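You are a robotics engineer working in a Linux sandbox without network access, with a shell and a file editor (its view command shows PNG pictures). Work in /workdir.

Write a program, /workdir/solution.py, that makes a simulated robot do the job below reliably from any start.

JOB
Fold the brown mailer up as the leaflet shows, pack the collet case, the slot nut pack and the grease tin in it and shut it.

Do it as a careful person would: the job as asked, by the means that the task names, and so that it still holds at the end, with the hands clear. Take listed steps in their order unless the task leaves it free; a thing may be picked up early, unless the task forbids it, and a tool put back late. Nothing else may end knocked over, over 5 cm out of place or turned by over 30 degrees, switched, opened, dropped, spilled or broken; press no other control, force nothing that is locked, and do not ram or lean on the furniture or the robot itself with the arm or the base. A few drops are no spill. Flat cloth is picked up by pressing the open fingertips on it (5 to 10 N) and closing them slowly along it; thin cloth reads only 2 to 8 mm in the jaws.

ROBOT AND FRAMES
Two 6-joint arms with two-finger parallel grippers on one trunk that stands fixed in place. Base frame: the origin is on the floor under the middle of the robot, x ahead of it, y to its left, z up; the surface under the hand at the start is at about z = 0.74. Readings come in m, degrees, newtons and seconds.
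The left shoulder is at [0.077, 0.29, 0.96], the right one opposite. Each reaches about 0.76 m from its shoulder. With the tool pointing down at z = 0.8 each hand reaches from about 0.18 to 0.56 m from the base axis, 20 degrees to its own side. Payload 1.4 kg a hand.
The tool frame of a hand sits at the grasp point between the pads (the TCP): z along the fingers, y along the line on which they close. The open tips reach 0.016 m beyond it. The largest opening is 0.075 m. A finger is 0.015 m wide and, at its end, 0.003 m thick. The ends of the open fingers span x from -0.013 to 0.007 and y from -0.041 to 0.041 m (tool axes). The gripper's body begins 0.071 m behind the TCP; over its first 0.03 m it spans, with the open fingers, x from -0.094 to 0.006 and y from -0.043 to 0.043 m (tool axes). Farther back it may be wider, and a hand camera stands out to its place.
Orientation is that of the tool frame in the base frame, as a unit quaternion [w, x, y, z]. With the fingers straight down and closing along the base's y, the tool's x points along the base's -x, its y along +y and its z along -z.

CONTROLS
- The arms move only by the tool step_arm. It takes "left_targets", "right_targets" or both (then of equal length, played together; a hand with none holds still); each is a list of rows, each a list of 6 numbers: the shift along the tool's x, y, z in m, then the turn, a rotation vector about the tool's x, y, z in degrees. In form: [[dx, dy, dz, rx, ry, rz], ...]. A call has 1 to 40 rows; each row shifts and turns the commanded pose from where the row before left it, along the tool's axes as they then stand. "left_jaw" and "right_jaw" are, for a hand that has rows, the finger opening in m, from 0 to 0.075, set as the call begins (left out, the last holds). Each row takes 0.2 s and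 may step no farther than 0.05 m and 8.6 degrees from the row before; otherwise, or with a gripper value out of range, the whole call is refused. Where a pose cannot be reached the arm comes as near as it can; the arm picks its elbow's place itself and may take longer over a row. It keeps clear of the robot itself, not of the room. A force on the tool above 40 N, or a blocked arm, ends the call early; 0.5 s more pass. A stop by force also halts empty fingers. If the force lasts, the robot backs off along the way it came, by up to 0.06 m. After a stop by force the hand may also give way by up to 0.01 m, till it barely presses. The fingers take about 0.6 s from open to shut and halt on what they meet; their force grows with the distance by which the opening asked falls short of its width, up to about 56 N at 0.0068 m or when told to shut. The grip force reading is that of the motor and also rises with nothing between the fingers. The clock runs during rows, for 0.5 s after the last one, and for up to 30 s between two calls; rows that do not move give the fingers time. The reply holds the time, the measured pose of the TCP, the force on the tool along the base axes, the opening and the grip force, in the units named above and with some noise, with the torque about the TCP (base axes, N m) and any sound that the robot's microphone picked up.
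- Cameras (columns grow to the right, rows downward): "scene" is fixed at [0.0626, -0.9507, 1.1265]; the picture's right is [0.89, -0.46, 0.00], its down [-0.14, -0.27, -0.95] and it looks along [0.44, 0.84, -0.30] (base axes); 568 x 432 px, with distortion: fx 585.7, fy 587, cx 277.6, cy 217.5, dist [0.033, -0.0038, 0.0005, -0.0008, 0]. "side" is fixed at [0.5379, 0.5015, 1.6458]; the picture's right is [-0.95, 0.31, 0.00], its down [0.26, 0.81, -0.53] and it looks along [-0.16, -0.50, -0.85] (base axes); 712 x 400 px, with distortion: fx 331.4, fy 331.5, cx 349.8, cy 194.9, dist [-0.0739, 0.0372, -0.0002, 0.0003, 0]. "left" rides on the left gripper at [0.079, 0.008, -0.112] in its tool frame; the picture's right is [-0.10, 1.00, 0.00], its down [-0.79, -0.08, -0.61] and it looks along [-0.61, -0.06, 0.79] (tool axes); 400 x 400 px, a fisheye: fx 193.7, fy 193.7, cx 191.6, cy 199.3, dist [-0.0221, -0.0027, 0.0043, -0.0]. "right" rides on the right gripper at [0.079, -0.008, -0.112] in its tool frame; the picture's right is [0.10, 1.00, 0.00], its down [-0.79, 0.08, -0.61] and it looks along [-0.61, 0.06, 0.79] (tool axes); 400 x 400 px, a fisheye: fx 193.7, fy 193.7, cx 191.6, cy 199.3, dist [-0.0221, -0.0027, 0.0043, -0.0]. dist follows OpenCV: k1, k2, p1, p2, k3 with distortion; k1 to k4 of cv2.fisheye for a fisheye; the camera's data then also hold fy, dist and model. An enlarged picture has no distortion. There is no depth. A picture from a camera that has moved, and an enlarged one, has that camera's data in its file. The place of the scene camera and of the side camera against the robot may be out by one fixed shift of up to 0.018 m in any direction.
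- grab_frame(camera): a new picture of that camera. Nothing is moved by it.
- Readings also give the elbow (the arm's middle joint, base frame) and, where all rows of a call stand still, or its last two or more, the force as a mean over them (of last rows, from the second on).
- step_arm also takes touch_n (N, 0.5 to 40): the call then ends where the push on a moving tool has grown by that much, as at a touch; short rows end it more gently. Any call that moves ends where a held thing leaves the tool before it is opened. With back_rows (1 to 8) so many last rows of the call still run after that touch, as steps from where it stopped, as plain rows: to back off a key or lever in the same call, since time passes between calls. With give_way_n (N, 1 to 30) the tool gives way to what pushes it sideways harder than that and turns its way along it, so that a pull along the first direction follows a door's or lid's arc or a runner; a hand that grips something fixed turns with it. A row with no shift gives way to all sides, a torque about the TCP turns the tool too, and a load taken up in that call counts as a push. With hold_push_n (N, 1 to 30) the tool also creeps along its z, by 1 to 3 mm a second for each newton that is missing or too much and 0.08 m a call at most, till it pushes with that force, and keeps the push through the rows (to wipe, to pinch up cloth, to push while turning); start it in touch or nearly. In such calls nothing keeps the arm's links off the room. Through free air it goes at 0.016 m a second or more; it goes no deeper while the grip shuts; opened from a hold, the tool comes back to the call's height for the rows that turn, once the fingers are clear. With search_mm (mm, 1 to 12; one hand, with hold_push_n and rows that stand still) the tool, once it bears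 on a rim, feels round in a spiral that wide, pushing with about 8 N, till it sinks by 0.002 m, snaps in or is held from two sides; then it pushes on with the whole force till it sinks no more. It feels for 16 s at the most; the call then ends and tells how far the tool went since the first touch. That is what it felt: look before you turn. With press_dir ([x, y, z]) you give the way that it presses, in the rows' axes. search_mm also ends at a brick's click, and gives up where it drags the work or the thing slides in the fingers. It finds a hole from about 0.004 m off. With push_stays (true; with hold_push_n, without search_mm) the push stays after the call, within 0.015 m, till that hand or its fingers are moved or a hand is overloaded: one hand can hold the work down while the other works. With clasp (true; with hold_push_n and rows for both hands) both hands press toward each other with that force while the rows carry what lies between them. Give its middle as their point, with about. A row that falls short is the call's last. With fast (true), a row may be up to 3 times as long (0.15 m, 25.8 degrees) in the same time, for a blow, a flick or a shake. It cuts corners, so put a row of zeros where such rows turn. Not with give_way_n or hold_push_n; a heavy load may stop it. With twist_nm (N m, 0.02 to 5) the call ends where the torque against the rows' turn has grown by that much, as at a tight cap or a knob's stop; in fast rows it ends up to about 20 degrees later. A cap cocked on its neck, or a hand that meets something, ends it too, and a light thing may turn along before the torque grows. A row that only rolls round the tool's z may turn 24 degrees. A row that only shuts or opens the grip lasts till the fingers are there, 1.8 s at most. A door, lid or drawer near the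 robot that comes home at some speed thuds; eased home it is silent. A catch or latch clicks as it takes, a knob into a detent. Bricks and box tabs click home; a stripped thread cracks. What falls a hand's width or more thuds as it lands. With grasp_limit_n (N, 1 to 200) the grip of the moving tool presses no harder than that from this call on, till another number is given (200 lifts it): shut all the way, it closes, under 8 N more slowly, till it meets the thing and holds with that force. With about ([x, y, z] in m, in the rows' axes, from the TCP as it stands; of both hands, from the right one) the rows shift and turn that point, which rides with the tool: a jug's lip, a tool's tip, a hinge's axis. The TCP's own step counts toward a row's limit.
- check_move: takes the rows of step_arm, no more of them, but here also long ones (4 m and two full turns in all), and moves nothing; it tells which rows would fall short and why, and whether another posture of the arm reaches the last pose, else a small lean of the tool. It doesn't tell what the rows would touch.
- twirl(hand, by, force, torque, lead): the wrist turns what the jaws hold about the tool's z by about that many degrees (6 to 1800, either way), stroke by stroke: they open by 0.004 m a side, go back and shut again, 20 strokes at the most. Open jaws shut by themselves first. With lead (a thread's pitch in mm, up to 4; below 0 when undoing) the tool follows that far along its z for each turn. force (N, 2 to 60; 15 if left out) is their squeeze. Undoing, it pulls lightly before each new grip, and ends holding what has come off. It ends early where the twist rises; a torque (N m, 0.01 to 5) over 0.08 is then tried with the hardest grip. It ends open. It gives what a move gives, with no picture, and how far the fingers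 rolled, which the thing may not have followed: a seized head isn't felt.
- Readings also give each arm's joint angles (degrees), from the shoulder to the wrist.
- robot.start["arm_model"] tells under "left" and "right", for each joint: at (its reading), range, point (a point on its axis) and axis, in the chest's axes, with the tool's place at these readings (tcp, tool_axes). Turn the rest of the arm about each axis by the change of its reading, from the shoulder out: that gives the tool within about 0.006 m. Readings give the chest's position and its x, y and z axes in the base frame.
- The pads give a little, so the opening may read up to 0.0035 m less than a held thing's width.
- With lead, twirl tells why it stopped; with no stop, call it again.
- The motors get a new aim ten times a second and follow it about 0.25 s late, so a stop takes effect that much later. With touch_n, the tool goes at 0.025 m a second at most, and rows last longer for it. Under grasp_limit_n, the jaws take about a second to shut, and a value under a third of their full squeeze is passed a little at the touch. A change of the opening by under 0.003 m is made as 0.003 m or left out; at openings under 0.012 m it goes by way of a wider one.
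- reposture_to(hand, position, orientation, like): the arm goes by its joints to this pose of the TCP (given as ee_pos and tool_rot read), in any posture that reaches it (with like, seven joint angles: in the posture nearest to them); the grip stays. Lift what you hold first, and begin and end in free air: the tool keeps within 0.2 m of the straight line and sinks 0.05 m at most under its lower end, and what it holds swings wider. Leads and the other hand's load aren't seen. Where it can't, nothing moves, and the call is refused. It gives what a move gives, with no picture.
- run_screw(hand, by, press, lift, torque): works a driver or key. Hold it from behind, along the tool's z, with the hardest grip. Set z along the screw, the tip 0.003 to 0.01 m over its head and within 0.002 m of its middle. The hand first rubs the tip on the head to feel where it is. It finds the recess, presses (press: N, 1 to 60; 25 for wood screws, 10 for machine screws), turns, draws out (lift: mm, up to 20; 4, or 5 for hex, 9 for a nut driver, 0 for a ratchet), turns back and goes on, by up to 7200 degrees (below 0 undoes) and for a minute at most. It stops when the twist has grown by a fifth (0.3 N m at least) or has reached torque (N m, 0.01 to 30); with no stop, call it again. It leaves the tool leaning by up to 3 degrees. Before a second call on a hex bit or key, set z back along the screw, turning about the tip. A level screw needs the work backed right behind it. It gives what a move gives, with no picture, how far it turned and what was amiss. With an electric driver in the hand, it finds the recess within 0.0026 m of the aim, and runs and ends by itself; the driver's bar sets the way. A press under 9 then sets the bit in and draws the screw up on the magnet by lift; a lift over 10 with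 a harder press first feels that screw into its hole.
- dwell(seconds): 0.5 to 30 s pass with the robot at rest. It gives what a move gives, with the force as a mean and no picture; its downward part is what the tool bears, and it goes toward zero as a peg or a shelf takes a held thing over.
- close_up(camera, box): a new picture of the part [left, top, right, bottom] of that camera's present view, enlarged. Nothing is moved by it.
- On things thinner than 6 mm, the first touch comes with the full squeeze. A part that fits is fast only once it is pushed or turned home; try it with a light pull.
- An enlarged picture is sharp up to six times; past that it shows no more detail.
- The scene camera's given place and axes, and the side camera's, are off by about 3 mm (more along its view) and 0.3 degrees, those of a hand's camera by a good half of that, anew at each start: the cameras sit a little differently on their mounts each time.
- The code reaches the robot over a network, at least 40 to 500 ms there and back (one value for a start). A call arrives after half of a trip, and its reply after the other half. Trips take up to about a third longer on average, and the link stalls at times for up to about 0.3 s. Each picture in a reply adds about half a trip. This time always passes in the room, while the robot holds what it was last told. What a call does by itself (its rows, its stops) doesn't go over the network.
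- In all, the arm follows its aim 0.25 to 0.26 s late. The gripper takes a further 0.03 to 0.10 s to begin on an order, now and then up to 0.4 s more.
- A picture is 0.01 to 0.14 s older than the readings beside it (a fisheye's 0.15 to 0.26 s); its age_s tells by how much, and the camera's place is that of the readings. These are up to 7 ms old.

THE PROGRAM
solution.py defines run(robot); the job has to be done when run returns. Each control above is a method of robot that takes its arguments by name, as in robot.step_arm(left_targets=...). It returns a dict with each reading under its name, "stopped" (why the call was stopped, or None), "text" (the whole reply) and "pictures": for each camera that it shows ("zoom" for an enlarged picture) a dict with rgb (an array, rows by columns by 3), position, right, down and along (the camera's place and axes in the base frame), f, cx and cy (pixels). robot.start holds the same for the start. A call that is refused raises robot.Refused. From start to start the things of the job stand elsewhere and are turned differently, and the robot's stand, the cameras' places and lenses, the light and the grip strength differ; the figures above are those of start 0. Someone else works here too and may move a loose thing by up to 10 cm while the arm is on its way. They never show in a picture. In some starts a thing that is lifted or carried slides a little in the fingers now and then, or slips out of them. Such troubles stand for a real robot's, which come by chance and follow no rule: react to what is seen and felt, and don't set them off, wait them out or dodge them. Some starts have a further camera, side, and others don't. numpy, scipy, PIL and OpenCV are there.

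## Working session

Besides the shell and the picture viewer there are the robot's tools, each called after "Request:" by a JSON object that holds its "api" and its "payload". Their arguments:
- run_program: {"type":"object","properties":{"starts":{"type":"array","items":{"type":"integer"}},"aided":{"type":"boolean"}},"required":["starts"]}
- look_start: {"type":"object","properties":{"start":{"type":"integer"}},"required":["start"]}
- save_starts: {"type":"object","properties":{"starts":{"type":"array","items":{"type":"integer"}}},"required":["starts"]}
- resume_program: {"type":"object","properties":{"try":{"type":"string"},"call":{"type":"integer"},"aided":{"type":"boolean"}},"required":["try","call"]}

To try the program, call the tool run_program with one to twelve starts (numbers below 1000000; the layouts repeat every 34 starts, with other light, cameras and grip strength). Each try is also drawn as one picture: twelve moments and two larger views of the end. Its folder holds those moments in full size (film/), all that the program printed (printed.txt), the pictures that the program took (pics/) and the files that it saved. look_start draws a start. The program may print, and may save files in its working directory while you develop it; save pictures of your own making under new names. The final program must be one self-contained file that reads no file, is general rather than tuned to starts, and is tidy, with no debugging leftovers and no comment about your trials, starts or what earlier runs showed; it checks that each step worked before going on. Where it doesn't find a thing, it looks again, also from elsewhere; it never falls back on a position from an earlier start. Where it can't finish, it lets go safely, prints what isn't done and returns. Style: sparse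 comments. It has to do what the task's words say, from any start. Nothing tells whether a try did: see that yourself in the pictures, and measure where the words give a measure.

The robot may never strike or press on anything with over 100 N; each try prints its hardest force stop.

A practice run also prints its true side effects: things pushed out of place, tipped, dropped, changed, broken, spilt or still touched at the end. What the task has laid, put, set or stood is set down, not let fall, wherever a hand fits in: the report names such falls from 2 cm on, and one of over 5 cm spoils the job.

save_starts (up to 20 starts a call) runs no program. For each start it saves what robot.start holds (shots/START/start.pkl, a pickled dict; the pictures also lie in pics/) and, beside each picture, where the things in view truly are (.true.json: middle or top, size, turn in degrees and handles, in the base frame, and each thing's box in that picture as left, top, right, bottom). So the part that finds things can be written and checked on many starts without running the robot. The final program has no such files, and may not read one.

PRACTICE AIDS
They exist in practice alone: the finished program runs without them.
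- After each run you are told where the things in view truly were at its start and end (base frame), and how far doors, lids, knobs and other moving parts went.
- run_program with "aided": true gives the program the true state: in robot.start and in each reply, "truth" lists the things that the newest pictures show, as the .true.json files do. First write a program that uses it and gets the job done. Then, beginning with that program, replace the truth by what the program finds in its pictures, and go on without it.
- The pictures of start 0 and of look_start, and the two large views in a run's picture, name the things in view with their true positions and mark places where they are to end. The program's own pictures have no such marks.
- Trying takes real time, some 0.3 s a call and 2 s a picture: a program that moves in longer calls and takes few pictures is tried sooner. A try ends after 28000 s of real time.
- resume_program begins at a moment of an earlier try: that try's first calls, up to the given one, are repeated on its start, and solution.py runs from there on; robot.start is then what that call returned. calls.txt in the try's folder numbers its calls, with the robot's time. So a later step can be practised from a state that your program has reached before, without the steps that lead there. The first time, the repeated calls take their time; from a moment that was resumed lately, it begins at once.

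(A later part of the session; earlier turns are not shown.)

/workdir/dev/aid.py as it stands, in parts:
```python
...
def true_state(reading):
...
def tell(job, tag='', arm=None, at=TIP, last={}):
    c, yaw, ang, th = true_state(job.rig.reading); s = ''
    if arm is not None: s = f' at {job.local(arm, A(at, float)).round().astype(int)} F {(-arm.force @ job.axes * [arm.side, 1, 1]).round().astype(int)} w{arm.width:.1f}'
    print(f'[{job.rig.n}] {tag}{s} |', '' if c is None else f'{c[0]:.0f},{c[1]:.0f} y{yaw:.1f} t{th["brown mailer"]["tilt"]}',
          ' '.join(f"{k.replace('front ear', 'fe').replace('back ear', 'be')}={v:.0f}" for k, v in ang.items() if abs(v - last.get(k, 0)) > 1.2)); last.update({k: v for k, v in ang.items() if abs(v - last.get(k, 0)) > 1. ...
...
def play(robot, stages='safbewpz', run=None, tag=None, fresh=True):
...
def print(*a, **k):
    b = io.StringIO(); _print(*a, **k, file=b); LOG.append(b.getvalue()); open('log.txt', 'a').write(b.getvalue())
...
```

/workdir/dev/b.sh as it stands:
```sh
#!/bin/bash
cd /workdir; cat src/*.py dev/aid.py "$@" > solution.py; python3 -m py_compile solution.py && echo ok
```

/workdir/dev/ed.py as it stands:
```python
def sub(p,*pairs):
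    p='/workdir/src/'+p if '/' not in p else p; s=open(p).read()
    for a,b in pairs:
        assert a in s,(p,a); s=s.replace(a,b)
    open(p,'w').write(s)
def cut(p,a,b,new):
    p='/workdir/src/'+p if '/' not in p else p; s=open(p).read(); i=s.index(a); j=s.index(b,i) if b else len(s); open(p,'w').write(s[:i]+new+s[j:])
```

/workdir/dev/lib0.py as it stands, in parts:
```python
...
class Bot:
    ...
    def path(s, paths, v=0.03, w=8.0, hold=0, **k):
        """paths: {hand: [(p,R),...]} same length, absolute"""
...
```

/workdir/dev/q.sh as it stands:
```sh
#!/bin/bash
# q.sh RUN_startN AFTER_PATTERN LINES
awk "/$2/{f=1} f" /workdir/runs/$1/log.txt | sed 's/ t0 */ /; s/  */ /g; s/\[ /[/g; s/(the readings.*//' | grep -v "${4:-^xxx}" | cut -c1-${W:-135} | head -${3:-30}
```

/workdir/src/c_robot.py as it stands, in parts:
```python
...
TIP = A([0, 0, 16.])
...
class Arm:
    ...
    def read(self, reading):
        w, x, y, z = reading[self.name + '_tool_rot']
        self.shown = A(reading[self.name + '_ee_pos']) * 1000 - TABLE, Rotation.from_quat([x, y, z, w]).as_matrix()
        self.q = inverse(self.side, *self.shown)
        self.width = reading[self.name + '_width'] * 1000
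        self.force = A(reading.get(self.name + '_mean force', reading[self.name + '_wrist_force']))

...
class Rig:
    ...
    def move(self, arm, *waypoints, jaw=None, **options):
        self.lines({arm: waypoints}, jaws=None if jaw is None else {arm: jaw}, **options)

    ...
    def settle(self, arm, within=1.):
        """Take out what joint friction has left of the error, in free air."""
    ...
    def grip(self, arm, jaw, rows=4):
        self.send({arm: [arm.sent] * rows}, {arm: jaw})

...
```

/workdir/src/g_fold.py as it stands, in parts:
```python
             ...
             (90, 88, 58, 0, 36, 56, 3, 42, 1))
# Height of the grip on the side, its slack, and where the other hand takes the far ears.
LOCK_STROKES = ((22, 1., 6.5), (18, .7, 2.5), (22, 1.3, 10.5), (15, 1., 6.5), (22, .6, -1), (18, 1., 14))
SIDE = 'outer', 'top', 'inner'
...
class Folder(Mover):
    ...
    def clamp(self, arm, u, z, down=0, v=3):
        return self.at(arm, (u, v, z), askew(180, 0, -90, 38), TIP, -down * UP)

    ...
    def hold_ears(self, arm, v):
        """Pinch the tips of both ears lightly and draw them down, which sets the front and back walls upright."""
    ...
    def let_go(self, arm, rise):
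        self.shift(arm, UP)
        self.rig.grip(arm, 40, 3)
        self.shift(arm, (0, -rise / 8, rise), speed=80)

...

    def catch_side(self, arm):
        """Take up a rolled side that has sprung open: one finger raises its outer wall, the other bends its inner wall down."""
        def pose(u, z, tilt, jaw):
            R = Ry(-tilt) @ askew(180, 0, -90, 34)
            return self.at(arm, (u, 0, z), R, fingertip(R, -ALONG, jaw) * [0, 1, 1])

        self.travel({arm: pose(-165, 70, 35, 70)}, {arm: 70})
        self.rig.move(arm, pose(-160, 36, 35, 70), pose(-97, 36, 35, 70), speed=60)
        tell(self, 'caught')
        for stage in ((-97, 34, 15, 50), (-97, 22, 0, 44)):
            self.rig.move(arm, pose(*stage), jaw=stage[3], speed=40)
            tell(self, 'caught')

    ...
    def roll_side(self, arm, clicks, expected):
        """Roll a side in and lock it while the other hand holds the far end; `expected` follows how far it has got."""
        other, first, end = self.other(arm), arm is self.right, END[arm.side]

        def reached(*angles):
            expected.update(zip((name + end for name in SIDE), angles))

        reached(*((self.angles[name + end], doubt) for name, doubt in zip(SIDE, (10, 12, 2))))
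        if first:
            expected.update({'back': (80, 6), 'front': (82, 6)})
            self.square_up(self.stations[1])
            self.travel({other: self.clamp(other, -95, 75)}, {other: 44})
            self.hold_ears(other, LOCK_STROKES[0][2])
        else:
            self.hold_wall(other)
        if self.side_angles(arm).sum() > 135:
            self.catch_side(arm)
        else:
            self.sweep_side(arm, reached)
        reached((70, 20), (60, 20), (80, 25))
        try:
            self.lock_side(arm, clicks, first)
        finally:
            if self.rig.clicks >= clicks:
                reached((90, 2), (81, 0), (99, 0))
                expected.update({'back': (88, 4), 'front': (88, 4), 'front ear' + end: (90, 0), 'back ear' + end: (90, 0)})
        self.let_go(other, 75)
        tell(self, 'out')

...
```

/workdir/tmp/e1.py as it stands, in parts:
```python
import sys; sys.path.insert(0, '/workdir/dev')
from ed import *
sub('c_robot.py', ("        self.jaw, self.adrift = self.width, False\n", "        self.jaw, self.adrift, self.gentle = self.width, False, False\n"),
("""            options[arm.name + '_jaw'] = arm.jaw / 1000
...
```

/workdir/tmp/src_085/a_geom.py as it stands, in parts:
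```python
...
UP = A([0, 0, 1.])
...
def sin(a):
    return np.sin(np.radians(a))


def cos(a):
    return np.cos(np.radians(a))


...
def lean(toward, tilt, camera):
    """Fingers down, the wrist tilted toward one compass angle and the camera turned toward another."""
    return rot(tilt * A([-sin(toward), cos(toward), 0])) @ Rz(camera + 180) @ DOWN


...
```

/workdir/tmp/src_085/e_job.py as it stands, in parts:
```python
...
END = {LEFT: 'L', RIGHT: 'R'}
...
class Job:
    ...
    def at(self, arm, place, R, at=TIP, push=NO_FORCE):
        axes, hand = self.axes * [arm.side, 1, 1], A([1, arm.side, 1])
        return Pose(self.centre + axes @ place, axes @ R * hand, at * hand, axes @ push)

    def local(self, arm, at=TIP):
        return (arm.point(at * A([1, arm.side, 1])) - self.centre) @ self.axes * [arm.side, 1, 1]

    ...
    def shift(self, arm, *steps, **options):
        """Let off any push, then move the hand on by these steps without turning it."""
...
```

```bash
cd /workdir && grep -A36 "def lock_side" tmp/src_076/g_fold.py | tail -22
```

```text
        rig.grip(arm, arm.width + .7, 6)
        with suppress(Trouble):
            rig.move(arm, *(self.clamp(arm, -89, height - sink, push) for sink, push in ((0, 5), (3, 9), (5, 11))), speed=15, rest=2)
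        tell(self, f'slid {rig.reading[arm.name + "_gripper_force"]}', arm)
        self.shift(arm, UP * 6, rest=2)
        u = self.local(arm)[0]
        rig.grip(arm, 17, 3)
        rig.move(arm, self.clamp(arm, u, 72), speed=60)
        if rig.clicks < clicks:
            rig.move(arm, on_top(72), jaw=0)
            rig.settle(arm)
            for stage in ((59, 0), (58, 5), (57, 11), (57, 18), (57, 25)):
                if rig.clicks < clicks and self.local(arm)[2] > 47:
                    with suppress(Trouble):
                        rig.move(arm, on_top(*stage), speed=20, rest=2)
                    tell(self, f'press {stage}', arm)
            self.shift(arm, (-5, -5, 30))
        if rig.clicks < clicks:
            raise Trouble('the tabs do not go into their slots')
        self.locked.append(arm)

    def roll_side(self, arm, expected):
```

```bash
cd /workdir && cat > dev/x6.py <<'EOF'
def fine(job, arm, tag):
    ang = true_state(job.rig.reading)[2]; e = END[arm.side]; o, t, i = (ang.get(k + e, np.nan) for k in SIDE)
    u = -93.2 - 53.1 * cos(o) - 6.8 * cos(o + t) - 54.4 * cos(o + t + i); z = 1.5 + 53.1 * sin(o) + 6.8 * sin(o + t) + 54.4 * sin(o + t + i)
    print(f'[{job.rig.n}] {tag} at {job.local(arm).round().astype(int)} Fz{-arm.force[2]:.0f} w{arm.width:.1f} g{job.rig.reading[arm.name + "_gripper_force"]} | {o} {t} {i} tab {u:.2f} {z:.2f} f{ang.get("front", 0):.0f} b{ang.get("back", 0):.0f}')
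def lock_side(self, arm, clicks, first):
    rig = self.rig
    def on_top(height, push=0): return self.at(arm, (u, 2, height), lean(225, 15, 180), TIP, -push * UP)
    rig.move(arm, self.clamp(arm, -80, 18), jaw=34, speed=30, rest=2); fine(self, arm, 'in')
    rig.move(arm, self.clamp(arm, -89, 18), jaw=6.5, speed=30, rest=4); fine(self, arm, 'shut')
    for sink, push in ((0, 4), (2, 8), (4, 12), (6, 16)):
        with suppress(Trouble): rig.move(arm, self.clamp(arm, -89, 18 - sink, push), speed=15, rest=1)
        fine(self, arm, 'slid')
        if rig.clicks >= clicks or self.local(arm)[2] < 6: break
    u = self.local(arm)[0]
    rig.move(arm, self.clamp(arm, u, self.local(arm)[2], 2), speed=15, rest=1); fine(self, arm, 'slack')
    rig.grip(arm, 20, 3); fine(self, arm, 'open')
    rig.move(arm, self.clamp(arm, u, 72), speed=60); fine(self, arm, 'up')
    if rig.clicks < clicks:
        rig.move(arm, on_top(72), jaw=0); rig.settle(arm)
        for stage in ((59, 0), (58, 3), (57, 6), (57, 9), (57, 13), (57, 18), (57, 25)):
            if rig.clicks < clicks and self.local(arm)[2] > 47:
                with suppress(Trouble): rig.move(arm, on_top(*stage), speed=20, rest=2)
                fine(self, arm, f'press {stage}')
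        self.shift(arm, (-5, -5, 30)); fine(self, arm, 'off')
    if rig.clicks < clicks or not first: raise SystemExit
Folder.lock_side = lock_side
def run(robot): play(robot, 'w', '076_start41', 'e', fresh=False)
EOF
dev/b.sh dev/x6.py
```

```text
ok
```

Request:
{"api": "resume_program", "payload": {"try": "076_start41", "call": 228, "aided": true}}

```text
start 41: the program ran to its end; ended at 653 s after 102 calls; force stops 0; side effects: mailer right side is still touched; mailer right inner is still touched; picture: runs/089_start41/film.png
truly, at the start (base frame, m): brown mailer middle [0.259, 0.145, 0.741], turned -93.0 degrees; collet case middle [0.298, -0.142, 0.75], turned 0.0 degrees; brown mailer inside top [0.263, 0.145, 0.743], turned -93.0 degrees; slot nut pack middle [0.473, -0.068, 0.751], turned -118.0 degrees; grease tin middle [0.419, 0.348, 0.749], turned -87.0 degrees; brown mailer right inner wall middle [0.25, -0.034, 0.741], turned to 0.0 degrees (shut 90.0, open 0.0); brown mailer right wall top middle [0.251, -0.005, 0.741], turned to 0.0 degrees (shut 90.0, open 0.0); brown mailer right outer wall middle [0.253, 0.025, 0.741], turned to -0.0 degrees (shut 90.0, open 0.0); brown mailer right back ear middle [0.332, 0.028, 0.741], turned to 0.0 degrees (shut 90.0, open 0.0); brown mailer right front ear middle [0.174, 0.036, 0.741], turned to -0.0 degrees (shut 90.0, open 0.0); brown mailer left outer wall middle [0.265, 0.265, 0.741], turned to -0.0 degrees (shut 90.0, open 0.0); brown mailer left wall top middle [0.267, 0.295, 0.741], turned to 0.0 degrees (shut 90.0, open 0.0); brown mailer left back ear middle [0.344, 0.254, 0.741], turned to 0.0 degrees (shut 90.0, open 0.0); brown mailer left inner wall middle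 [0.269, 0.324, 0.741], turned to 0.0 degrees (shut 90.0, open 0.0); brown mailer right lid wing middle [0.414, 0.036, 0.741], turned to 0.0 degrees (shut 90.0, open 0.0); brown mailer left front ear middle [0.186, 0.263, 0.741], turned to -0.0 degrees (shut 90.0, open 0.0)
truly, at the end (base frame, m): brown mailer middle [0.394, 0.128, 0.742], turned -88.0 degrees; collet case middle [0.242, -0.215, 0.75], turned 69.0 degrees; brown mailer inside top [0.398, 0.128, 0.743], turned -88.0 degrees; slot nut pack middle [0.236, -0.357, 0.751], turned -113.0 degrees; grease tin middle [0.467, 0.458, 0.749], turned -88.0 degrees; brown mailer right outer wall middle [0.398, 0.035, 0.768], turned to 89.9 degrees (shut 90.0, open 0.0); brown mailer right inner wall middle [0.397, 0.042, 0.769], turned to 98.2 degrees (shut 90.0, open 0.0); brown mailer right front ear middle [0.366, 0.037, 0.767], turned to 89.5 degrees (shut 90.0, open 0.0); brown mailer right wall top middle [0.398, 0.039, 0.795], turned to 82.3 degrees (shut 90.0, open 0.0); brown mailer right back ear middle [0.429, 0.039, 0.767], turned to 89.5 degrees (shut 90.0, open 0.0); brown mailer left inner wall middle [0.391, 0.229, 0.794], turned to 64.5 degrees (shut 90.0, open 0.0); brown mailer left wall top middle [0.39, 0.255, 0.785], turned to 54.6 degrees (shut 90.0, open 0.0); brown mailer left lid wing middle [0.446, 0.231, 0.848], turned to 4.6 degrees (shut 90.0, open 0.0); brown mailer left front ear middle [0.36, 0.219, 0.768], turned to 84.8 degrees (shut 90.0, open 0.0); brown mailer left outer wall middle [0.391, 0.239, 0.762], turned to 49.5 degrees (shut 90.0, open 0.0); brown mailer left back ear middle [0.422, 0.221, 0.767], turned to 85.2 degrees (shut 90.0, open 0.0)
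truly, parts that move: brown mailer right inner wall turns from 90 (shut) to 0 (open) degrees: 0 at the start, 0 to 108.2 on the way, 98.2 at the end; brown mailer right wall top turns from 90 (shut) to 0 (open) degrees: 0 at the start, 0 to 98.9 on the way, 82.3 at the end; brown mailer right outer wall turns from 90 (shut) to 0 (open) degrees: -0 at the start, -0.3 to 90.5 on the way, 89.9 at the end; brown mailer right back ear turns from 90 (shut) to 0 (open) degrees: 0 at the start, 0 to 90 on the way, 89.5 at the end; brown mailer right front ear turns from 90 (shut) to 0 (open) degrees: -0 at the start, -0 to 90 on the way, 89.5 at the end; brown mailer left outer wall turns from 90 (shut) to 0 (open) degrees: -0 at the start, -1.2 to 90.5 on the way, 49.5 at the end; brown mailer left wall top turns from 90 (shut) to 0 (open) degrees: 0 at the start, 0 to 99 on the way, 54.6 at the end; brown mailer left back ear turns from 90 (shut) to 0 (open) degrees: 0 at the start, 0 to 90 on the way, 85.2 at the end
[328] press (57, 25) at [-90 -10  44] Fz-24 w0.0 g40.0 | 50.1 56.2 65.3 tab -71.54 56.71 f88 b89
[330] off at [-95  -8  81] Fz1 w0.0 g39.6 | 49.5 54.6 64.5 tab -72.70 59.23 f88 b89
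too many stops
```

```bash
cd /workdir && grep "tab \|click\|ears\|^--\|stopped" runs/089_start41/log.txt | sed 's/  */ /g' | cut -c1-120
```

```text
[234] ears at [-92 9 18] F [0 0 0] w2.7 | 393,128 y-87.5 t0 front=82 back=80 feL=88 beL=88 wingL=5 feR=84
[235] ears held at [-92 2 3] F [ 0 0 -13] w3.0 | 393,129 y-87.2 t0 front=88 back=91
[259] in at [-78 5 20] Fz-2 w34.0 g1.2 | 88.5 98.0 48.2 tab -56.40 9.41 f88 b90
[260] shut at [-89 6 22] Fz-3 w8.9 g20.7 | 89.9 71.9 108.2 tab -86.83 2.32 f87 b90
[261] slid at [-89 4 21] Fz-3 w8.9 g20.8 | 89.9 72.0 108.1 tab -86.83 2.31 f87 b90
[262] slid at [-89 4 20] Fz-11 w8.9 g20.2 | 89.9 72.1 108.0 tab -86.83 2.30 f87 b90
[263] slid at [-89 3 19] Fz-17 w8.9 g20.6 | 89.9 72.6 107.6 tab -86.90 2.24 f87 b90
 [264] text: heard: click, click
[264] slid at [-90 2 17] Fz-21 w8.9 g21.1 | 90.0 81.3 99.2 tab -86.95 1.23 f87 b90
[265] slack at [-89 5 20] Fz-4 w8.9 g21.0 | 89.8 81.3 99.2 tab -86.95 1.25 f87 b90
[266] open at [-94 1 16] Fz-0 w20.0 g0.4 | 89.5 81.1 98.0 tab -85.63 1.32 f87 b90
[267] up at [-89 5 68] Fz0 w20.0 g0.0 | 89.5 81.2 98.0 tab -85.72 1.31 f87 b90
[309] in at [-77 4 18] Fz-1 w34.3 g0.6 | 88.8 98.0 49.9 tab -57.69 8.32 f88 b89
[310] shut at [-88 4 19] Fz-3 w8.6 g33.1 | 90.0 69.2 110.9 tab -86.94 2.61 f88 b89
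[311] slid at [-88 3 18] Fz-4 w8.6 g33.1 | 90.0 69.2 110.8 tab -86.84 2.61 f88 b89
[312] slid at [-88 3 17] Fz-14 w8.6 g33.4 | 90.0 69.4 110.6 tab -86.83 2.59 f88 b89
[313] slid at [-88 1 15] Fz-18 w8.6 g33.9 | 90.0 69.6 110.5 tab -86.92 2.57 f88 b89
[314] slid at [-88 0 15] Fz-20 w8.6 g33.0 | 90.0 69.7 110.4 tab -86.92 2.56 f88 b89
[315] slack at [-88 4 17] Fz-11 w8.6 g33.6 | 90.4 70.3 109.8 tab -86.89 2.45 f88 b89
[316] open at [-88 -2 8] Fz-3 w19.7 g0.3 | 89.3 72.1 101.7 tab -80.87 2.76 f88 b89
[317] up at [-89 -4 65] Fz0 w19.7 g0.1 | 51.6 54.3 63.9 tab -70.78 59.29 f88 b89
[322] press (59, 0) at [-88 -1 55] Fz-1 w0.0 g39.8 | 51.2 54.7 64.1 tab -71.04 58.87 f88 b89
[323] press (58, 3) at [-88 -2 53] Fz-5 w0.0 g39.3 | 50.6 55.9 65.3 tab -71.13 56.81 f88 b89
[324] press (57, 6) at [-88 -2 52] Fz-8 w0.0 g39.9 | 50.6 56.0 65.3 tab -71.10 56.71 f88 b89
[325] press (57, 9) at [-88 -3 52] Fz-12 w0.0 g39.8 | 50.5 56.0 65.3 tab -71.20 56.75 f88 b89
[326] press (57, 13) at [-88 -4 51] Fz-14 w0.0 g39.1 | 50.3 56.1 65.3 tab -71.37 56.73 f88 b89
[327] press (57, 18) at [-89 -6 49] Fz-18 w0.0 g39.3 | 50.2 56.1 65.3 tab -71.46 56.77 f88 b89
[328] press (57, 25) at [-90 -10 44] Fz-24 w0.0 g40.0 | 50.1 56.2 65.3 tab -71.54 56.71 f88 b89
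[330] off at [-95 -8 81] Fz1 w0.0 g39.6 | 49.5 54.6 64.5 tab -72.70 59.23 f88 b89
```

```bash
cd /workdir && python3 - <<'EOF'
s=open('dev/x6.py').read()
i=s.index("    rig.move(arm, self.clamp(arm, -80, 18)"); j=s.index("    if rig.clicks < clicks or not first")
s=s[:i]+'''    rig.move(arm, self.clamp(arm, -80, 18), jaw=34, speed=30, rest=2); fine(self, arm, 'in')
    for a, b in ((11, 7.2), (14, 7.2), (12.5, 6.5), (12.5, 7.6), (12.5, 7.)):
        rig.move(arm, self.clamp(arm, -89, 20), jaw=a, speed=30, rest=3); fine(self, arm, f'near {a}')
        rig.grip(arm, b, 5); fine(self, arm, f'shut {b}')
    for push in (6, 11, 16, 21, 26):
        with suppress(Trouble): rig.move(arm, self.clamp(arm, -89, 20 - push / 4, push), speed=15, rest=1)
        fine(self, arm, 'slid')
        if rig.clicks >= clicks or self.local(arm)[2] < 6: break
    rig.move(arm, self.clamp(arm, -89, self.local(arm)[2], 2), speed=15, rest=1); fine(self, arm, 'slack')
    rig.grip(arm, 40, 3); fine(self, arm, 'open')
    rig.move(arm, self.clamp(arm, -89, 72), speed=60); fine(self, arm, 'up')
'''+s[j:]
open('dev/x6.py','w').write(s)
EOF
dev/b.sh dev/x6.py
```

```text
ok
```

Request:
{"api": "resume_program", "payload": {"try": "076_start41", "call": 228, "aided": true}}

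```text
start 41: the program ran to its end; ended at 711 s after 134 calls; force stops 0; side effects: mailer right side is still touched; mailer right inner is still touched; picture: runs/090_start41/film.png
truly, at the start (base frame, m): brown mailer middle [0.259, 0.145, 0.741], turned -93.0 degrees; collet case middle [0.298, -0.142, 0.75], turned 0.0 degrees; brown mailer inside top [0.263, 0.145, 0.743], turned -93.0 degrees; slot nut pack middle [0.473, -0.068, 0.751], turned -118.0 degrees; grease tin middle [0.419, 0.348, 0.749], turned -87.0 degrees; brown mailer right inner wall middle [0.25, -0.034, 0.741], turned to 0.0 degrees (shut 90.0, open 0.0); brown mailer right wall top middle [0.251, -0.005, 0.741], turned to 0.0 degrees (shut 90.0, open 0.0); brown mailer right outer wall middle [0.253, 0.025, 0.741], turned to -0.0 degrees (shut 90.0, open 0.0); brown mailer right back ear middle [0.332, 0.028, 0.741], turned to 0.0 degrees (shut 90.0, open 0.0); brown mailer right front ear middle [0.174, 0.036, 0.741], turned to -0.0 degrees (shut 90.0, open 0.0); brown mailer left outer wall middle [0.265, 0.265, 0.741], turned to -0.0 degrees (shut 90.0, open 0.0); brown mailer left wall top middle [0.267, 0.295, 0.741], turned to 0.0 degrees (shut 90.0, open 0.0); brown mailer left back ear middle [0.344, 0.254, 0.741], turned to 0.0 degrees (shut 90.0, open 0.0); brown mailer left inner wall middle [0.269, 0.324, 0.741], turned to 0.0 degrees (shut 90.0, open 0.0); brown mailer right lid wing middle [0.414, 0.036, 0.741], turned to 0.0 degrees (shut 90.0, open 0.0); brown mailer left front ear middle [0.186, 0.263, 0.741], turned to -0.0 degrees (shut 90.0, open 0.0)
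truly, at the end (base frame, m): brown mailer middle [0.396, 0.125, 0.742], turned -89.0 degrees; collet case middle [0.242, -0.215, 0.75], turned 69.0 degrees; brown mailer inside top [0.4, 0.125, 0.743], turned -89.0 degrees; slot nut pack middle [0.236, -0.357, 0.751], turned -113.0 degrees; grease tin middle [0.467, 0.458, 0.749], turned -88.0 degrees; brown mailer right outer wall middle [0.398, 0.032, 0.768], turned to 90.0 degrees (shut 90.0, open 0.0); brown mailer right inner wall middle [0.398, 0.038, 0.769], turned to 98.8 degrees (shut 90.0, open 0.0); brown mailer right front ear middle [0.366, 0.034, 0.768], turned to 89.5 degrees (shut 90.0, open 0.0); brown mailer right wall top middle [0.398, 0.035, 0.795], turned to 81.7 degrees (shut 90.0, open 0.0); brown mailer left wall top middle [0.395, 0.215, 0.795], turned to 77.7 degrees (shut 90.0, open 0.0); brown mailer right back ear middle [0.429, 0.035, 0.768], turned to 89.5 degrees (shut 90.0, open 0.0); brown mailer left inner wall middle [0.395, 0.211, 0.77], turned to 101.3 degrees (shut 90.0, open 0.0); brown mailer left outer wall middle [0.394, 0.218, 0.768], turned to 89.6 degrees (shut 90.0, open 0.0); brown mailer left front ear middle [0.363, 0.214, 0.768], turned to 89.5 degrees (shut 90.0, open 0.0); brown mailer left back ear middle [0.426, 0.216, 0.768], turned to 89.5 degrees (shut 90.0, open 0.0); brown mailer left lid wing middle [0.451, 0.227, 0.848], turned to 4.4 degrees (shut 90.0, open 0.0)
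truly, parts that move: brown mailer right inner wall turns from 90 (shut) to 0 (open) degrees: 0 at the start, 0 to 110.9 on the way, 98.8 at the end; brown mailer right wall top turns from 90 (shut) to 0 (open) degrees: 0 at the start, 0 to 98.4 on the way, 81.7 at the end; brown mailer right outer wall turns from 90 (shut) to 0 (open) degrees: -0 at the start, -0.3 to 90.5 on the way, 90 at the end; brown mailer right back ear turns from 90 (shut) to 0 (open) degrees: 0 at the start, 0 to 90 on the way, 89.5 at the end; brown mailer right front ear turns from 90 (shut) to 0 (open) degrees: -0 at the start, -0 to 90 on the way, 89.5 at the end; brown mailer left outer wall turns from 90 (shut) to 0 (open) degrees: -0 at the start, -1.2 to 90.5 on the way, 89.6 at the end; brown mailer left wall top turns from 90 (shut) to 0 (open) degrees: 0 at the start, 0 to 98.6 on the way, 77.7 at the end; brown mailer left back ear turns from 90 (shut) to 0 (open) degrees: 0 at the start, 0 to 90 on the way, 89.5 at the end
[361] open at [-90  -3   8] Fz-2 w39.7 g0.1 | 89.6 77.7 101.3 tab -85.61 1.71 f88 b88
[362] up at [-90   0  68] Fz0 w39.7 g0.1 | 89.6 77.7 101.3 tab -85.61 1.71 f88 b88
too many stops
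```

```bash
cd /workdir && grep "tab \|click\|ears\|^--\|stopped" runs/090_start41/log.txt | sed 's/  */ /g' | cut -c1-120
```

```text
[235] ears at [-92 9 18] F [0 0 0] w2.7 | 393,128 y-87.6 t0 front=82 back=79 feL=88 beL=88 wingL=5 feR=84
[236] ears held at [-92 2 3] F [-1 1 -9] w2.7 | 393,129 y-87.2 t0 front=89 back=91
[260] in at [-78 3 22] Fz-1 w34.0 g0.4 | 88.5 98.0 46.5 tab -55.09 10.37 f89 b90
[261] near 11 at [-87 4 23] Fz-1 w13.2 g16.1 | 90.4 71.2 100.4 tab -78.81 2.87 f89 b90
[262] shut 7.2 at [-90 4 23] Fz-2 w8.9 g15.4 | 90.0 69.1 110.9 tab -86.85 2.63 f86 b87
[263] near 14 at [-90 3 23] Fz0 w14.0 g0.6 | 89.5 70.3 104.7 tab -82.07 2.80 f86 b87
[264] shut 7.2 at [-90 3 23] Fz-0 w8.9 g25.8 | 89.9 69.9 110.2 tab -86.91 2.55 f86 b87
[265] near 12.5 at [-90 4 23] Fz0 w12.7 g0.0 | 89.8 69.6 108.8 tab -85.31 2.62 f86 b87
[266] shut 6.5 at [-90 4 23] Fz-0 w8.9 g17.5 | 89.9 70.4 109.7 tab -86.89 2.49 f86 b87
[267] near 12.5 at [-90 4 23] Fz0 w13.0 g0.0 | 89.8 69.6 108.8 tab -85.31 2.62 f86 b87
[268] shut 7.6 at [-90 3 23] Fz-0 w8.9 g27.6 | 89.9 70.1 110.0 tab -86.90 2.53 f86 b87
[269] near 12.5 at [-90 4 23] Fz-0 w12.7 g0.1 | 89.8 69.5 108.9 tab -85.32 2.63 f86 b87
[270] shut 7.0 at [-90 3 23] Fz-0 w8.6 g29.8 | 89.9 69.9 110.2 tab -86.91 2.55 f86 b87
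[271] slid at [-91 2 22] Fz-6 w8.6 g29.3 | 89.9 69.9 110.1 tab -86.82 2.55 f86 b87
[272] slid at [-91 2 21] Fz-12 w8.6 g29.2 | 89.9 70.0 110.1 tab -86.91 2.54 f86 b87
[273] slid at [-92 0 19] Fz-22 w8.6 g29.2 | 89.9 70.6 109.5 tab -86.88 2.47 f86 b87
[274] slid at [-95 -2 16] Fz-24 w8.6 g29.2 | 89.9 71.4 108.7 tab -86.85 2.38 f86 b87
 [275] text: heard: click, click
[275] slid at [-97 -4 11] Fz-28 w8.9 g30.4 | 89.6 80.5 99.9 tab -86.87 1.37 f86 b87
[276] slack at [-89 2 21] Fz-10 w8.9 g30.5 | 89.7 80.5 99.9 tab -86.87 1.36 f86 b87
[277] open at [-94 -2 5] Fz-3 w40.0 g0.1 | 89.5 80.3 98.8 tab -85.64 1.42 f86 b87
[278] up at [-90 2 68] Fz0 w40.0 g0.1 | 89.5 80.3 98.8 tab -85.64 1.42 f86 b87
[319] in at [-79 2 17] Fz-2 w34.3 g0.7 | 88.8 98.0 50.8 tab -58.41 7.85 f88 b88
 [320] stopped: stopped in row 4 (left hand): the held thing left the tool; the commanded pose is now the measured one
rolling a side wall in: stopped in row 4 (left hand): the held thing left the tool; the commanded pose is now the measur
[344] in at [-79 3 18] Fz-1 w33.8 g0.2 | 87.3 69.5 82.8 tab -61.92 10.30 f88 b88
[345] near 11 at [-88 4 21] Fz2 w10.8 g0.1 | 89.7 70.5 107.1 tab -84.52 2.56 f88 b88
[346] shut 7.2 at [-88 4 21] Fz0 w8.9 g16.5 | 89.8 73.5 106.7 tab -86.87 2.15 f88 b88
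[347] near 14 at [-88 4 21] Fz1 w14.0 g0.1 | 89.7 74.5 104.5 tab -85.70 2.06 f88 b88
[348] shut 7.2 at [-88 3 21] Fz0 w8.9 g32.5 | 89.8 75.2 105.1 tab -86.91 1.96 f88 b88
[349] near 12.5 at [-88 3 21] Fz1 w12.7 g0.1 | 89.6 75.4 103.5 tab -85.58 1.98 f88 b88
[350] shut 6.5 at [-88 3 21] Fz0 w8.9 g17.7 | 89.7 76.2 104.1 tab -86.88 1.86 f88 b88
[351] near 12.5 at [-88 3 21] Fz1 w11.9 g0.0 | 89.6 76.2 102.8 tab -85.65 1.88 f88 b88
[352] shut 7.6 at [-88 3 21] Fz0 w8.9 g31.2 | 89.7 77.0 103.4 tab -86.96 1.76 f88 b88
[353] near 12.5 at [-88 3 21] Fz0 w12.7 g0.1 | 89.6 76.8 102.2 tab -85.63 1.81 f88 b88
[354] shut 7.0 at [-88 3 21] Fz-0 w8.9 g31.9 | 89.7 77.5 102.9 tab -86.94 1.71 f88 b88
[355] slid at [-89 1 19] Fz-3 w8.9 g31.4 | 89.7 77.3 103.1 tab -86.95 1.73 f88 b88
[356] slid at [-89 0 17] Fz-10 w8.9 g31.9 | 89.7 77.3 103.1 tab -86.95 1.73 f88 b88
[357] slid at [-89 -1 15] Fz-15 w8.9 g32.1 | 89.7 77.3 103.0 tab -86.85 1.73 f88 b88
[358] slid at [-88 -1 15] Fz-18 w8.9 g32.1 | 89.7 77.4 102.9 tab -86.85 1.72 f88 b88
[359] slid at [-88 -1 15] Fz-21 w8.9 g31.3 | 89.7 77.7 102.7 tab -86.94 1.68 f88 b88
[360] slack at [-88 3 18] Fz-12 w8.9 g32.0 | 90.1 78.0 102.4 tab -86.93 1.60 f88 b88
[361] open at [-90 -3 8] Fz-2 w39.7 g0.1 | 89.6 77.7 101.3 tab -85.61 1.71 f88 b88
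[362] up at [-90 0 68] Fz0 w39.7 g0.1 | 89.6 77.7 101.3 tab -85.61 1.71 f88 b88
```

```bash
cd /workdir && python3 - <<'EOF'
import sys; sys.path.insert(0, '/workdir/dev')
from ed import *
s=open('dev/x6.py').read(); open('dev/aid.py','a').write(s[:s.index('def lock_side')])
sub('c_robot.py', ("        self.width = reading[self.name + '_width'] * 1000\n", "        self.width, self.squeeze = reading[self.name + '_width'] * 1000, reading[self.name + '_gripper_force']\n"))
cut('g_fold.py', "    def lock_side", "    def catch_side", '''    def lock_side(self, arm, clicks, first):
        """Squeeze a rolled side together and push down until the pads slip, which drags both tabs home."""
        rig, other = self.rig, self.other(arm)

        def stroke():
            rig.move(arm, self.clamp(arm, -89, 21), jaw=6.5, speed=30, rest=4)
            tell(self, f'shut {arm.squeeze}', arm)
            for wide, tight in ((11, 7.2), (12.5, 6.5), (11, 7.6)):
                if arm.squeeze > 21:
                    rig.grip(arm, wide)
                    rig.grip(arm, tight)
                    tell(self, f'eased {arm.squeeze}', arm)
            for push in range(10, 40, 4):
                if rig.clicks < clicks and 7 < arm.width < 11 and self.local(arm)[2] > 7 and arm.force[2] < 28:
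                    rig.move(arm, self.clamp(arm, -89, 21 - push / 4, push), speed=15)
                    tell(self, f'slid {push}', arm)

        with suppress(Trouble):
            rig.move(arm, self.clamp(arm, -80, 18), jaw=34, speed=30, rest=2)
        for v in (None, 2.5, 10.5, None, 6.5, None):
            with suppress(Trouble):
                stroke()
            missed = arm.width < 7
            with suppress(Trouble):
                rig.move(arm, self.clamp(arm, -89, max(self.local(arm)[2], 5)), speed=30)
            if rig.clicks >= clicks or missed:
                break
            with suppress(Trouble):
                rig.move(arm, self.clamp(arm, -89, 21), jaw=12.5, speed=30, rest=2)
                if first and v:
                    self.let_go(other, 20)
                    self.hold_ears(other, v)
        with suppress(Trouble):
            rig.move(arm, self.clamp(arm, -89, 18), jaw=60, speed=30, rest=3)
        rig.move(arm, self.clamp(arm, -89, 75), speed=60)

''')
cut('g_fold.py', "# Height of the grip on the side", "SIDE = ", "")
sub('g_fold.py', ("self.hold_ears(other, LOCK_STROKES[0][2])", "self.hold_ears(other, 6.5)"))
EOF
cat > dev/x6.py <<'EOF'
def run(robot): play(robot, 'w', '076_start36', 'e', fresh=False)
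EOF
dev/b.sh dev/x6.py
```

```text
ok
```

Request:
{"api": "resume_program", "payload": {"try": "076_start36", "call": 173, "aided": true}}

```text
start 36: the program ran to its end; ended at 734 s after 192 calls; force stops 1, the hardest at 40 N; side effects: none; picture: runs/091_start36/film.png
truly, at the start (base frame, m): brown mailer middle [0.283, -0.072, 0.741], turned -112.0 degrees; collet case middle [0.224, -0.449, 0.75], turned -112.0 degrees; brown mailer inside top [0.287, -0.074, 0.743], turned -112.0 degrees; slot nut pack middle [0.312, -0.319, 0.751], turned -54.0 degrees; grease tin middle [0.291, 0.329, 0.749], turned 121.0 degrees; brown mailer left front ear middle [0.252, 0.063, 0.741], turned to -0.0 degrees (shut 90.0, open 0.0); brown mailer left outer wall middle [0.328, 0.039, 0.741], turned to -0.0 degrees (shut 90.0, open 0.0); brown mailer left wall top middle [0.339, 0.067, 0.741], turned to 0.0 degrees (shut 90.0, open 0.0); brown mailer front wall middle [0.209, -0.042, 0.741], turned to 0.0 degrees (shut 90.0, open 0.0); brown mailer left inner wall middle [0.35, 0.094, 0.741], turned to 0.0 degrees (shut 90.0, open 0.0); brown mailer left back ear middle [0.399, 0.004, 0.741], turned to 0.0 degrees (shut 90.0, open 0.0); brown mailer back wall middle [0.358, -0.102, 0.741], turned to -0.0 degrees (shut 90.0, open 0.0); brown mailer right inner wall middle [0.217, -0.238, 0.741], turned to 0.0 degrees (shut 90.0, open 0.0); brown mailer right back ear middle [0.315, -0.207, 0.741], turned to 0.0 degrees (shut 90.0, open 0.0); brown mailer right wall top middle [0.227, -0.211, 0.741], turned to 0.0 degrees (shut 90.0, open 0.0); brown mailer right outer wall middle [0.239, -0.184, 0.741], turned to -0.0 degrees (shut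 90.0, open 0.0)
truly, at the end (base frame, m): brown mailer middle [0.386, 0.079, 0.742], turned -87.0 degrees; collet case middle [0.224, -0.449, 0.75], turned -112.0 degrees; brown mailer inside top [0.39, 0.079, 0.743], turned -87.0 degrees; slot nut pack middle [0.312, -0.319, 0.751], turned -54.0 degrees; grease tin middle [0.291, 0.329, 0.749], turned 121.0 degrees; brown mailer left lid wing middle [0.452, 0.184, 0.846], turned to 2.4 degrees (shut 90.0, open 0.0); brown mailer right lid wing middle [0.465, -0.018, 0.846], turned to -0.1 degrees (shut 90.0, open 0.0); brown mailer right inner wall middle [0.396, -0.093, 0.762], turned to 0.4 degrees (shut 90.0, open 0.0); brown mailer tuck flap middle [0.472, 0.084, 0.919], turned to 0.1 degrees (shut 90.0, open 0.0); brown mailer left back ear middle [0.416, 0.175, 0.77], turned to 79.9 degrees (shut 90.0, open 0.0); brown mailer right back ear middle [0.427, -0.013, 0.77], turned to 79.4 degrees (shut 90.0, open 0.0); brown mailer left inner wall middle [0.375, 0.258, 0.742], turned to 0.6 degrees (shut 90.0, open 0.0); brown mailer right wall top middle [0.395, -0.07, 0.744], turned to 38.3 degrees (shut 90.0, open 0.0); brown mailer left wall top middle [0.377, 0.229, 0.742], turned to 0.5 degrees (shut 90.0, open 0.0); brown mailer right outer wall middle [0.393, -0.041, 0.742], turned to -0.0 degrees (shut 90.0, open 0.0); brown mailer lid middle [0.459, 0.083, 0.845], turned to 0.1 degrees (shut 90.0, open 0.0)
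truly, parts that move: brown mailer left front ear turns from 90 (shut) to 0 (open) degrees: -0 at the start, -0.4 to 145.1 on the way, 85.9 at the end; brown mailer left outer wall turns from 90 (shut) to 0 (open) degrees: -0 at the start, -0.1 to 2.9 on the way, 0 at the end; brown mailer left wall top turns from 90 (shut) to 0 (open) degrees: 0 at the start, 0 to 1.3 on the way, 0.5 at the end; brown mailer front wall turns from 90 (shut) to 0 (open) degrees: 0 at the start, 0 to 137.8 on the way, 81.7 at the end; brown mailer left inner wall turns from 90 (shut) to 0 (open) degrees: 0 at the start, 0 to 1.4 on the way, 0.6 at the end; brown mailer left back ear turns from 90 (shut) to 0 (open) degrees: 0 at the start, -3.9 to 135.2 on the way, 79.9 at the end; brown mailer back wall turns from 90 (shut) to 0 (open) degrees: -0 at the start, -0 to 92.6 on the way, 79.5 at the end; brown mailer right inner wall turns from 90 (shut) to 0 (open) degrees: 0 at the start, -1.1 to 14.9 on the way, 0.4 at the end
[365] seen [377.9  74.5 -87.6] err [-8.1 -4.5 -1.1] topR=38/25 innerR=0/16
FAILED Trouble('rolling a side wall in failed') [('fold_sides', 1648), ('attempt', 932)]
[365]  | 386,79 y-86.5 t0
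```

```bash
cd /workdir && dev/q.sh 091_start36 . 60 'prised\|let go\|under\|scooped\|(90, 38'
```

```text
[180] ears at [-94 7 15] F [0 1 -1] w2.9 | 383,74 y-85.5 front=82 back=79 feL=85 beL=84 wingL=3 feR=84
[181] ears held at [-96 3 3] F [-1 1 -12] w3.4 | 383,75 y-85.5 front=87 back=90 feL=83 beL=82
 [193] stopped: stopped in row 6 (right hand): the force on the tool passed its limit at 40 N 
rolling a side wall in: stopped in row 6 (right hand): the force on the tool passed its limit at 40 N 
[205] seen [377.8 70.1 -86.7] err [-8.2 -4.9 -1. ] 
[212] ears at [-94 8 18] F [0 0 0] w2.6 | 387,75 y-85.7 front=81 back=79 feL=85 beL=85
[213] ears held at [-95 4 3] F [0 1 -12] w3.4 | 387,76 y-86.1 front=87 back=93 feL=84 beL=84
[235] (90, 88, 58, 0, 36, 56, 3, 42, 1) at [-79 -12 9] F [1 1 -1] w55.9 | 388,76 y-85.9 
[237] shut 0.1 at [-91 2 17] F [-1 -1 1] w6.0 | 388,76 y-85.9 feR=87 beR=87
[244] out | 388,77 y-86.1 front=82 back=80 feL=86 beL=80 feR=84 beR=79
[249] seen [380.2 72.9 -87.1] err [-7.8 -4.1 -0.9] topR=36/8 innerR=-0/29
[254] ears at [-92 5 15] F [0 0 -1] w2.6 | 388,77 y-86.4 beL=87
[255] ears held at [-90 4 3] F [1 1 -10] w2.9 | 388,77 y-86.1 front=92 back=87 feL=90 beL=90
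[271] (90, 88, 58, 0, 36, 56, 3, 42, 1) at [-79 -13 8] F [0 1 -1] w55.9 | 388,77 y-86.7 
[273] shut 0.2 at [-92 1 18] F [-1 -1 0] w6.0 | 388,77 y-86.7 feR=88 beR=88
[280] out | 387,77 y-86.5 front=82 back=80 feL=86 beL=80 feR=84 beR=79
[286] seen [379.5 73.3 -87.5] err [-7.5 -3.7 -1. ] topR=36/18 innerR=0/21
[292] ears at [-92 6 16] F [0 0 1] w2.9 | 388,77 y-86.1 beL=86
[293] ears held at [-92 3 3] F [0 1 -12] w3.1 | 388,77 y-86.1 front=91 back=91
[310] (90, 88, 58, 0, 36, 56, 3, 42, 1) at [-79 -12 9] F [1 1 -1] w55.9 | 388,77 y-86.4 
[312] shut 0.2 at [-93 2 16] F [-1 -1 1] w6.0 | 388,77 y-86.4 feR=87 beR=87
[319] out | 387,78 y-86.5 front=82 back=80 beL=80 feR=84 beR=79 outerR=-0
[325] seen [378.8 73.7 -87.4] err [-8.2 -4.3 -0.9] topR=38/21 innerR=-0/19
[331] ears at [-90 7 18] F [0 0 0] w2.9 | 387,77 y-86.5 feL=88 beL=88
[332] ears held at [-90 5 3] F [0 -1 -10] w2.9 | 387,78 y-86.5 front=92 back=90
[350] (90, 88, 58, 0, 36, 56, 3, 42, 1) at [-78 -11 11] F [1 2 0] w55.9 | 387,78 y-86.7 
[352] shut 0.2 at [-93 -1 17] F [-1 0 1] w6.0 | 387,78 y-86.7 feR=87 beR=87
[359] out | 386,79 y-86.5 front=82 back=80 feL=86 beL=80 feR=84 beR=79 outerR=-0
[365] seen [377.9 74.5 -87.6] err [-8.1 -4.5 -1.1] topR=38/25 innerR=0/16
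FAILED Trouble('rolling a side wall in failed') [('fold_sides', 1648), ('attempt', 932)]
[365] | 386,79 y-86.5 
```

```bash
cd /workdir && dev/q.sh 091_start36 . 30 'xxx' | sed -n '2,8p;11,20p'; grep -n "prised\|let go\|under\|scooped" runs/076_start36/log.txt | sed 's/  */ /g' | cut -c1-130 | sed -n '7,20p'
```

```text
[181] ears held at [-96 3 3] F [-1 1 -12] w3.4 | 383,75 y-85.5 front=87 back=90 feL=83 beL=82
[185] prised 25 r51/54 at [-197 -6 21] F [6 1 -1] w52.6 | 383,75 y-85.5 beR=79 outerR=5 topR=8 innerR=7
[186] prised 48 r53/54 at [-186 -6 39] F [5 0 -2] w52.3 | 383,75 y-85.5 outerR=3 topR=26 innerR=15
[187] let go | 383,75 y-85.5 outerR=-1 topR=8 innerR=0
 [193] stopped: stopped in row 6 (right hand): the force on the tool passed its limit at 40 N 
rolling a side wall in: stopped in row 6 (right hand): the force on the tool passed its limit at 40 N 
[205] seen [377.8 70.1 -86.7] err [-8.2 -4.9 -1. ] 
[217] prised 28 r46/54 at [-190 -3 21] F [5 1 0] w52.3 | 387,76 y-86.1 topR=22 innerR=10
[218] prised 57 r46/54 at [-175 -3 39] F [4 0 0] w52.1 | 387,76 y-85.9 outerR=2 topR=40 innerR=14
[219] let go | 387,76 y-85.9 outerR=-0 topR=17 innerR=0
[223] under at [-191 -5 2] F [1 -1 -1] w31.9 | 387,76 y-85.9 
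[224] scooped | 388,76 y-85.9 back=91 topR=28
[231] (90, 38, 17, 12, 38, 50, 3, 28, 0) at [-69 -13 69] F [1 1 0] w49.9 | 388,76 y-85.9 topR=36
[235] (90, 88, 58, 0, 36, 56, 3, 42, 1) at [-79 -12 9] F [1 1 -1] w55.9 | 388,76 y-85.9 
[237] shut 0.1 at [-91 2 17] F [-1 -1 1] w6.0 | 388,76 y-85.9 feR=87 beR=87
[244] out | 388,77 y-86.1 front=82 back=80 feL=86 beL=80 feR=84 beR=79
[249] seen [380.2 72.9 -87.1] err [-7.8 -4.1 -0.9] topR=36/8 innerR=-0/29
51:[182] prised 25 r51/54 at [-196 -6 22] F [7 1 0] w52.6 | 383,74 y-85.5 t0 outerR=4 topR=9 innerR=9
52:[183] prised 50 r53/54 at [-184 -6 41] F [ 6 0 -1] w52.3 | 383,75 y-85.5 t0 outerR=2 topR=29 innerR=15
53:[184] let go | 383,75 y-85.5 t0 outerR=0 topR=10 innerR=1
54:[190] under at [-192 -5 4] F [ 1 1 -1] w31.9 | 383,74 y-85.5 t0 
55:[191] scooped | 383,74 y-85.4 t0 outerR=20
```

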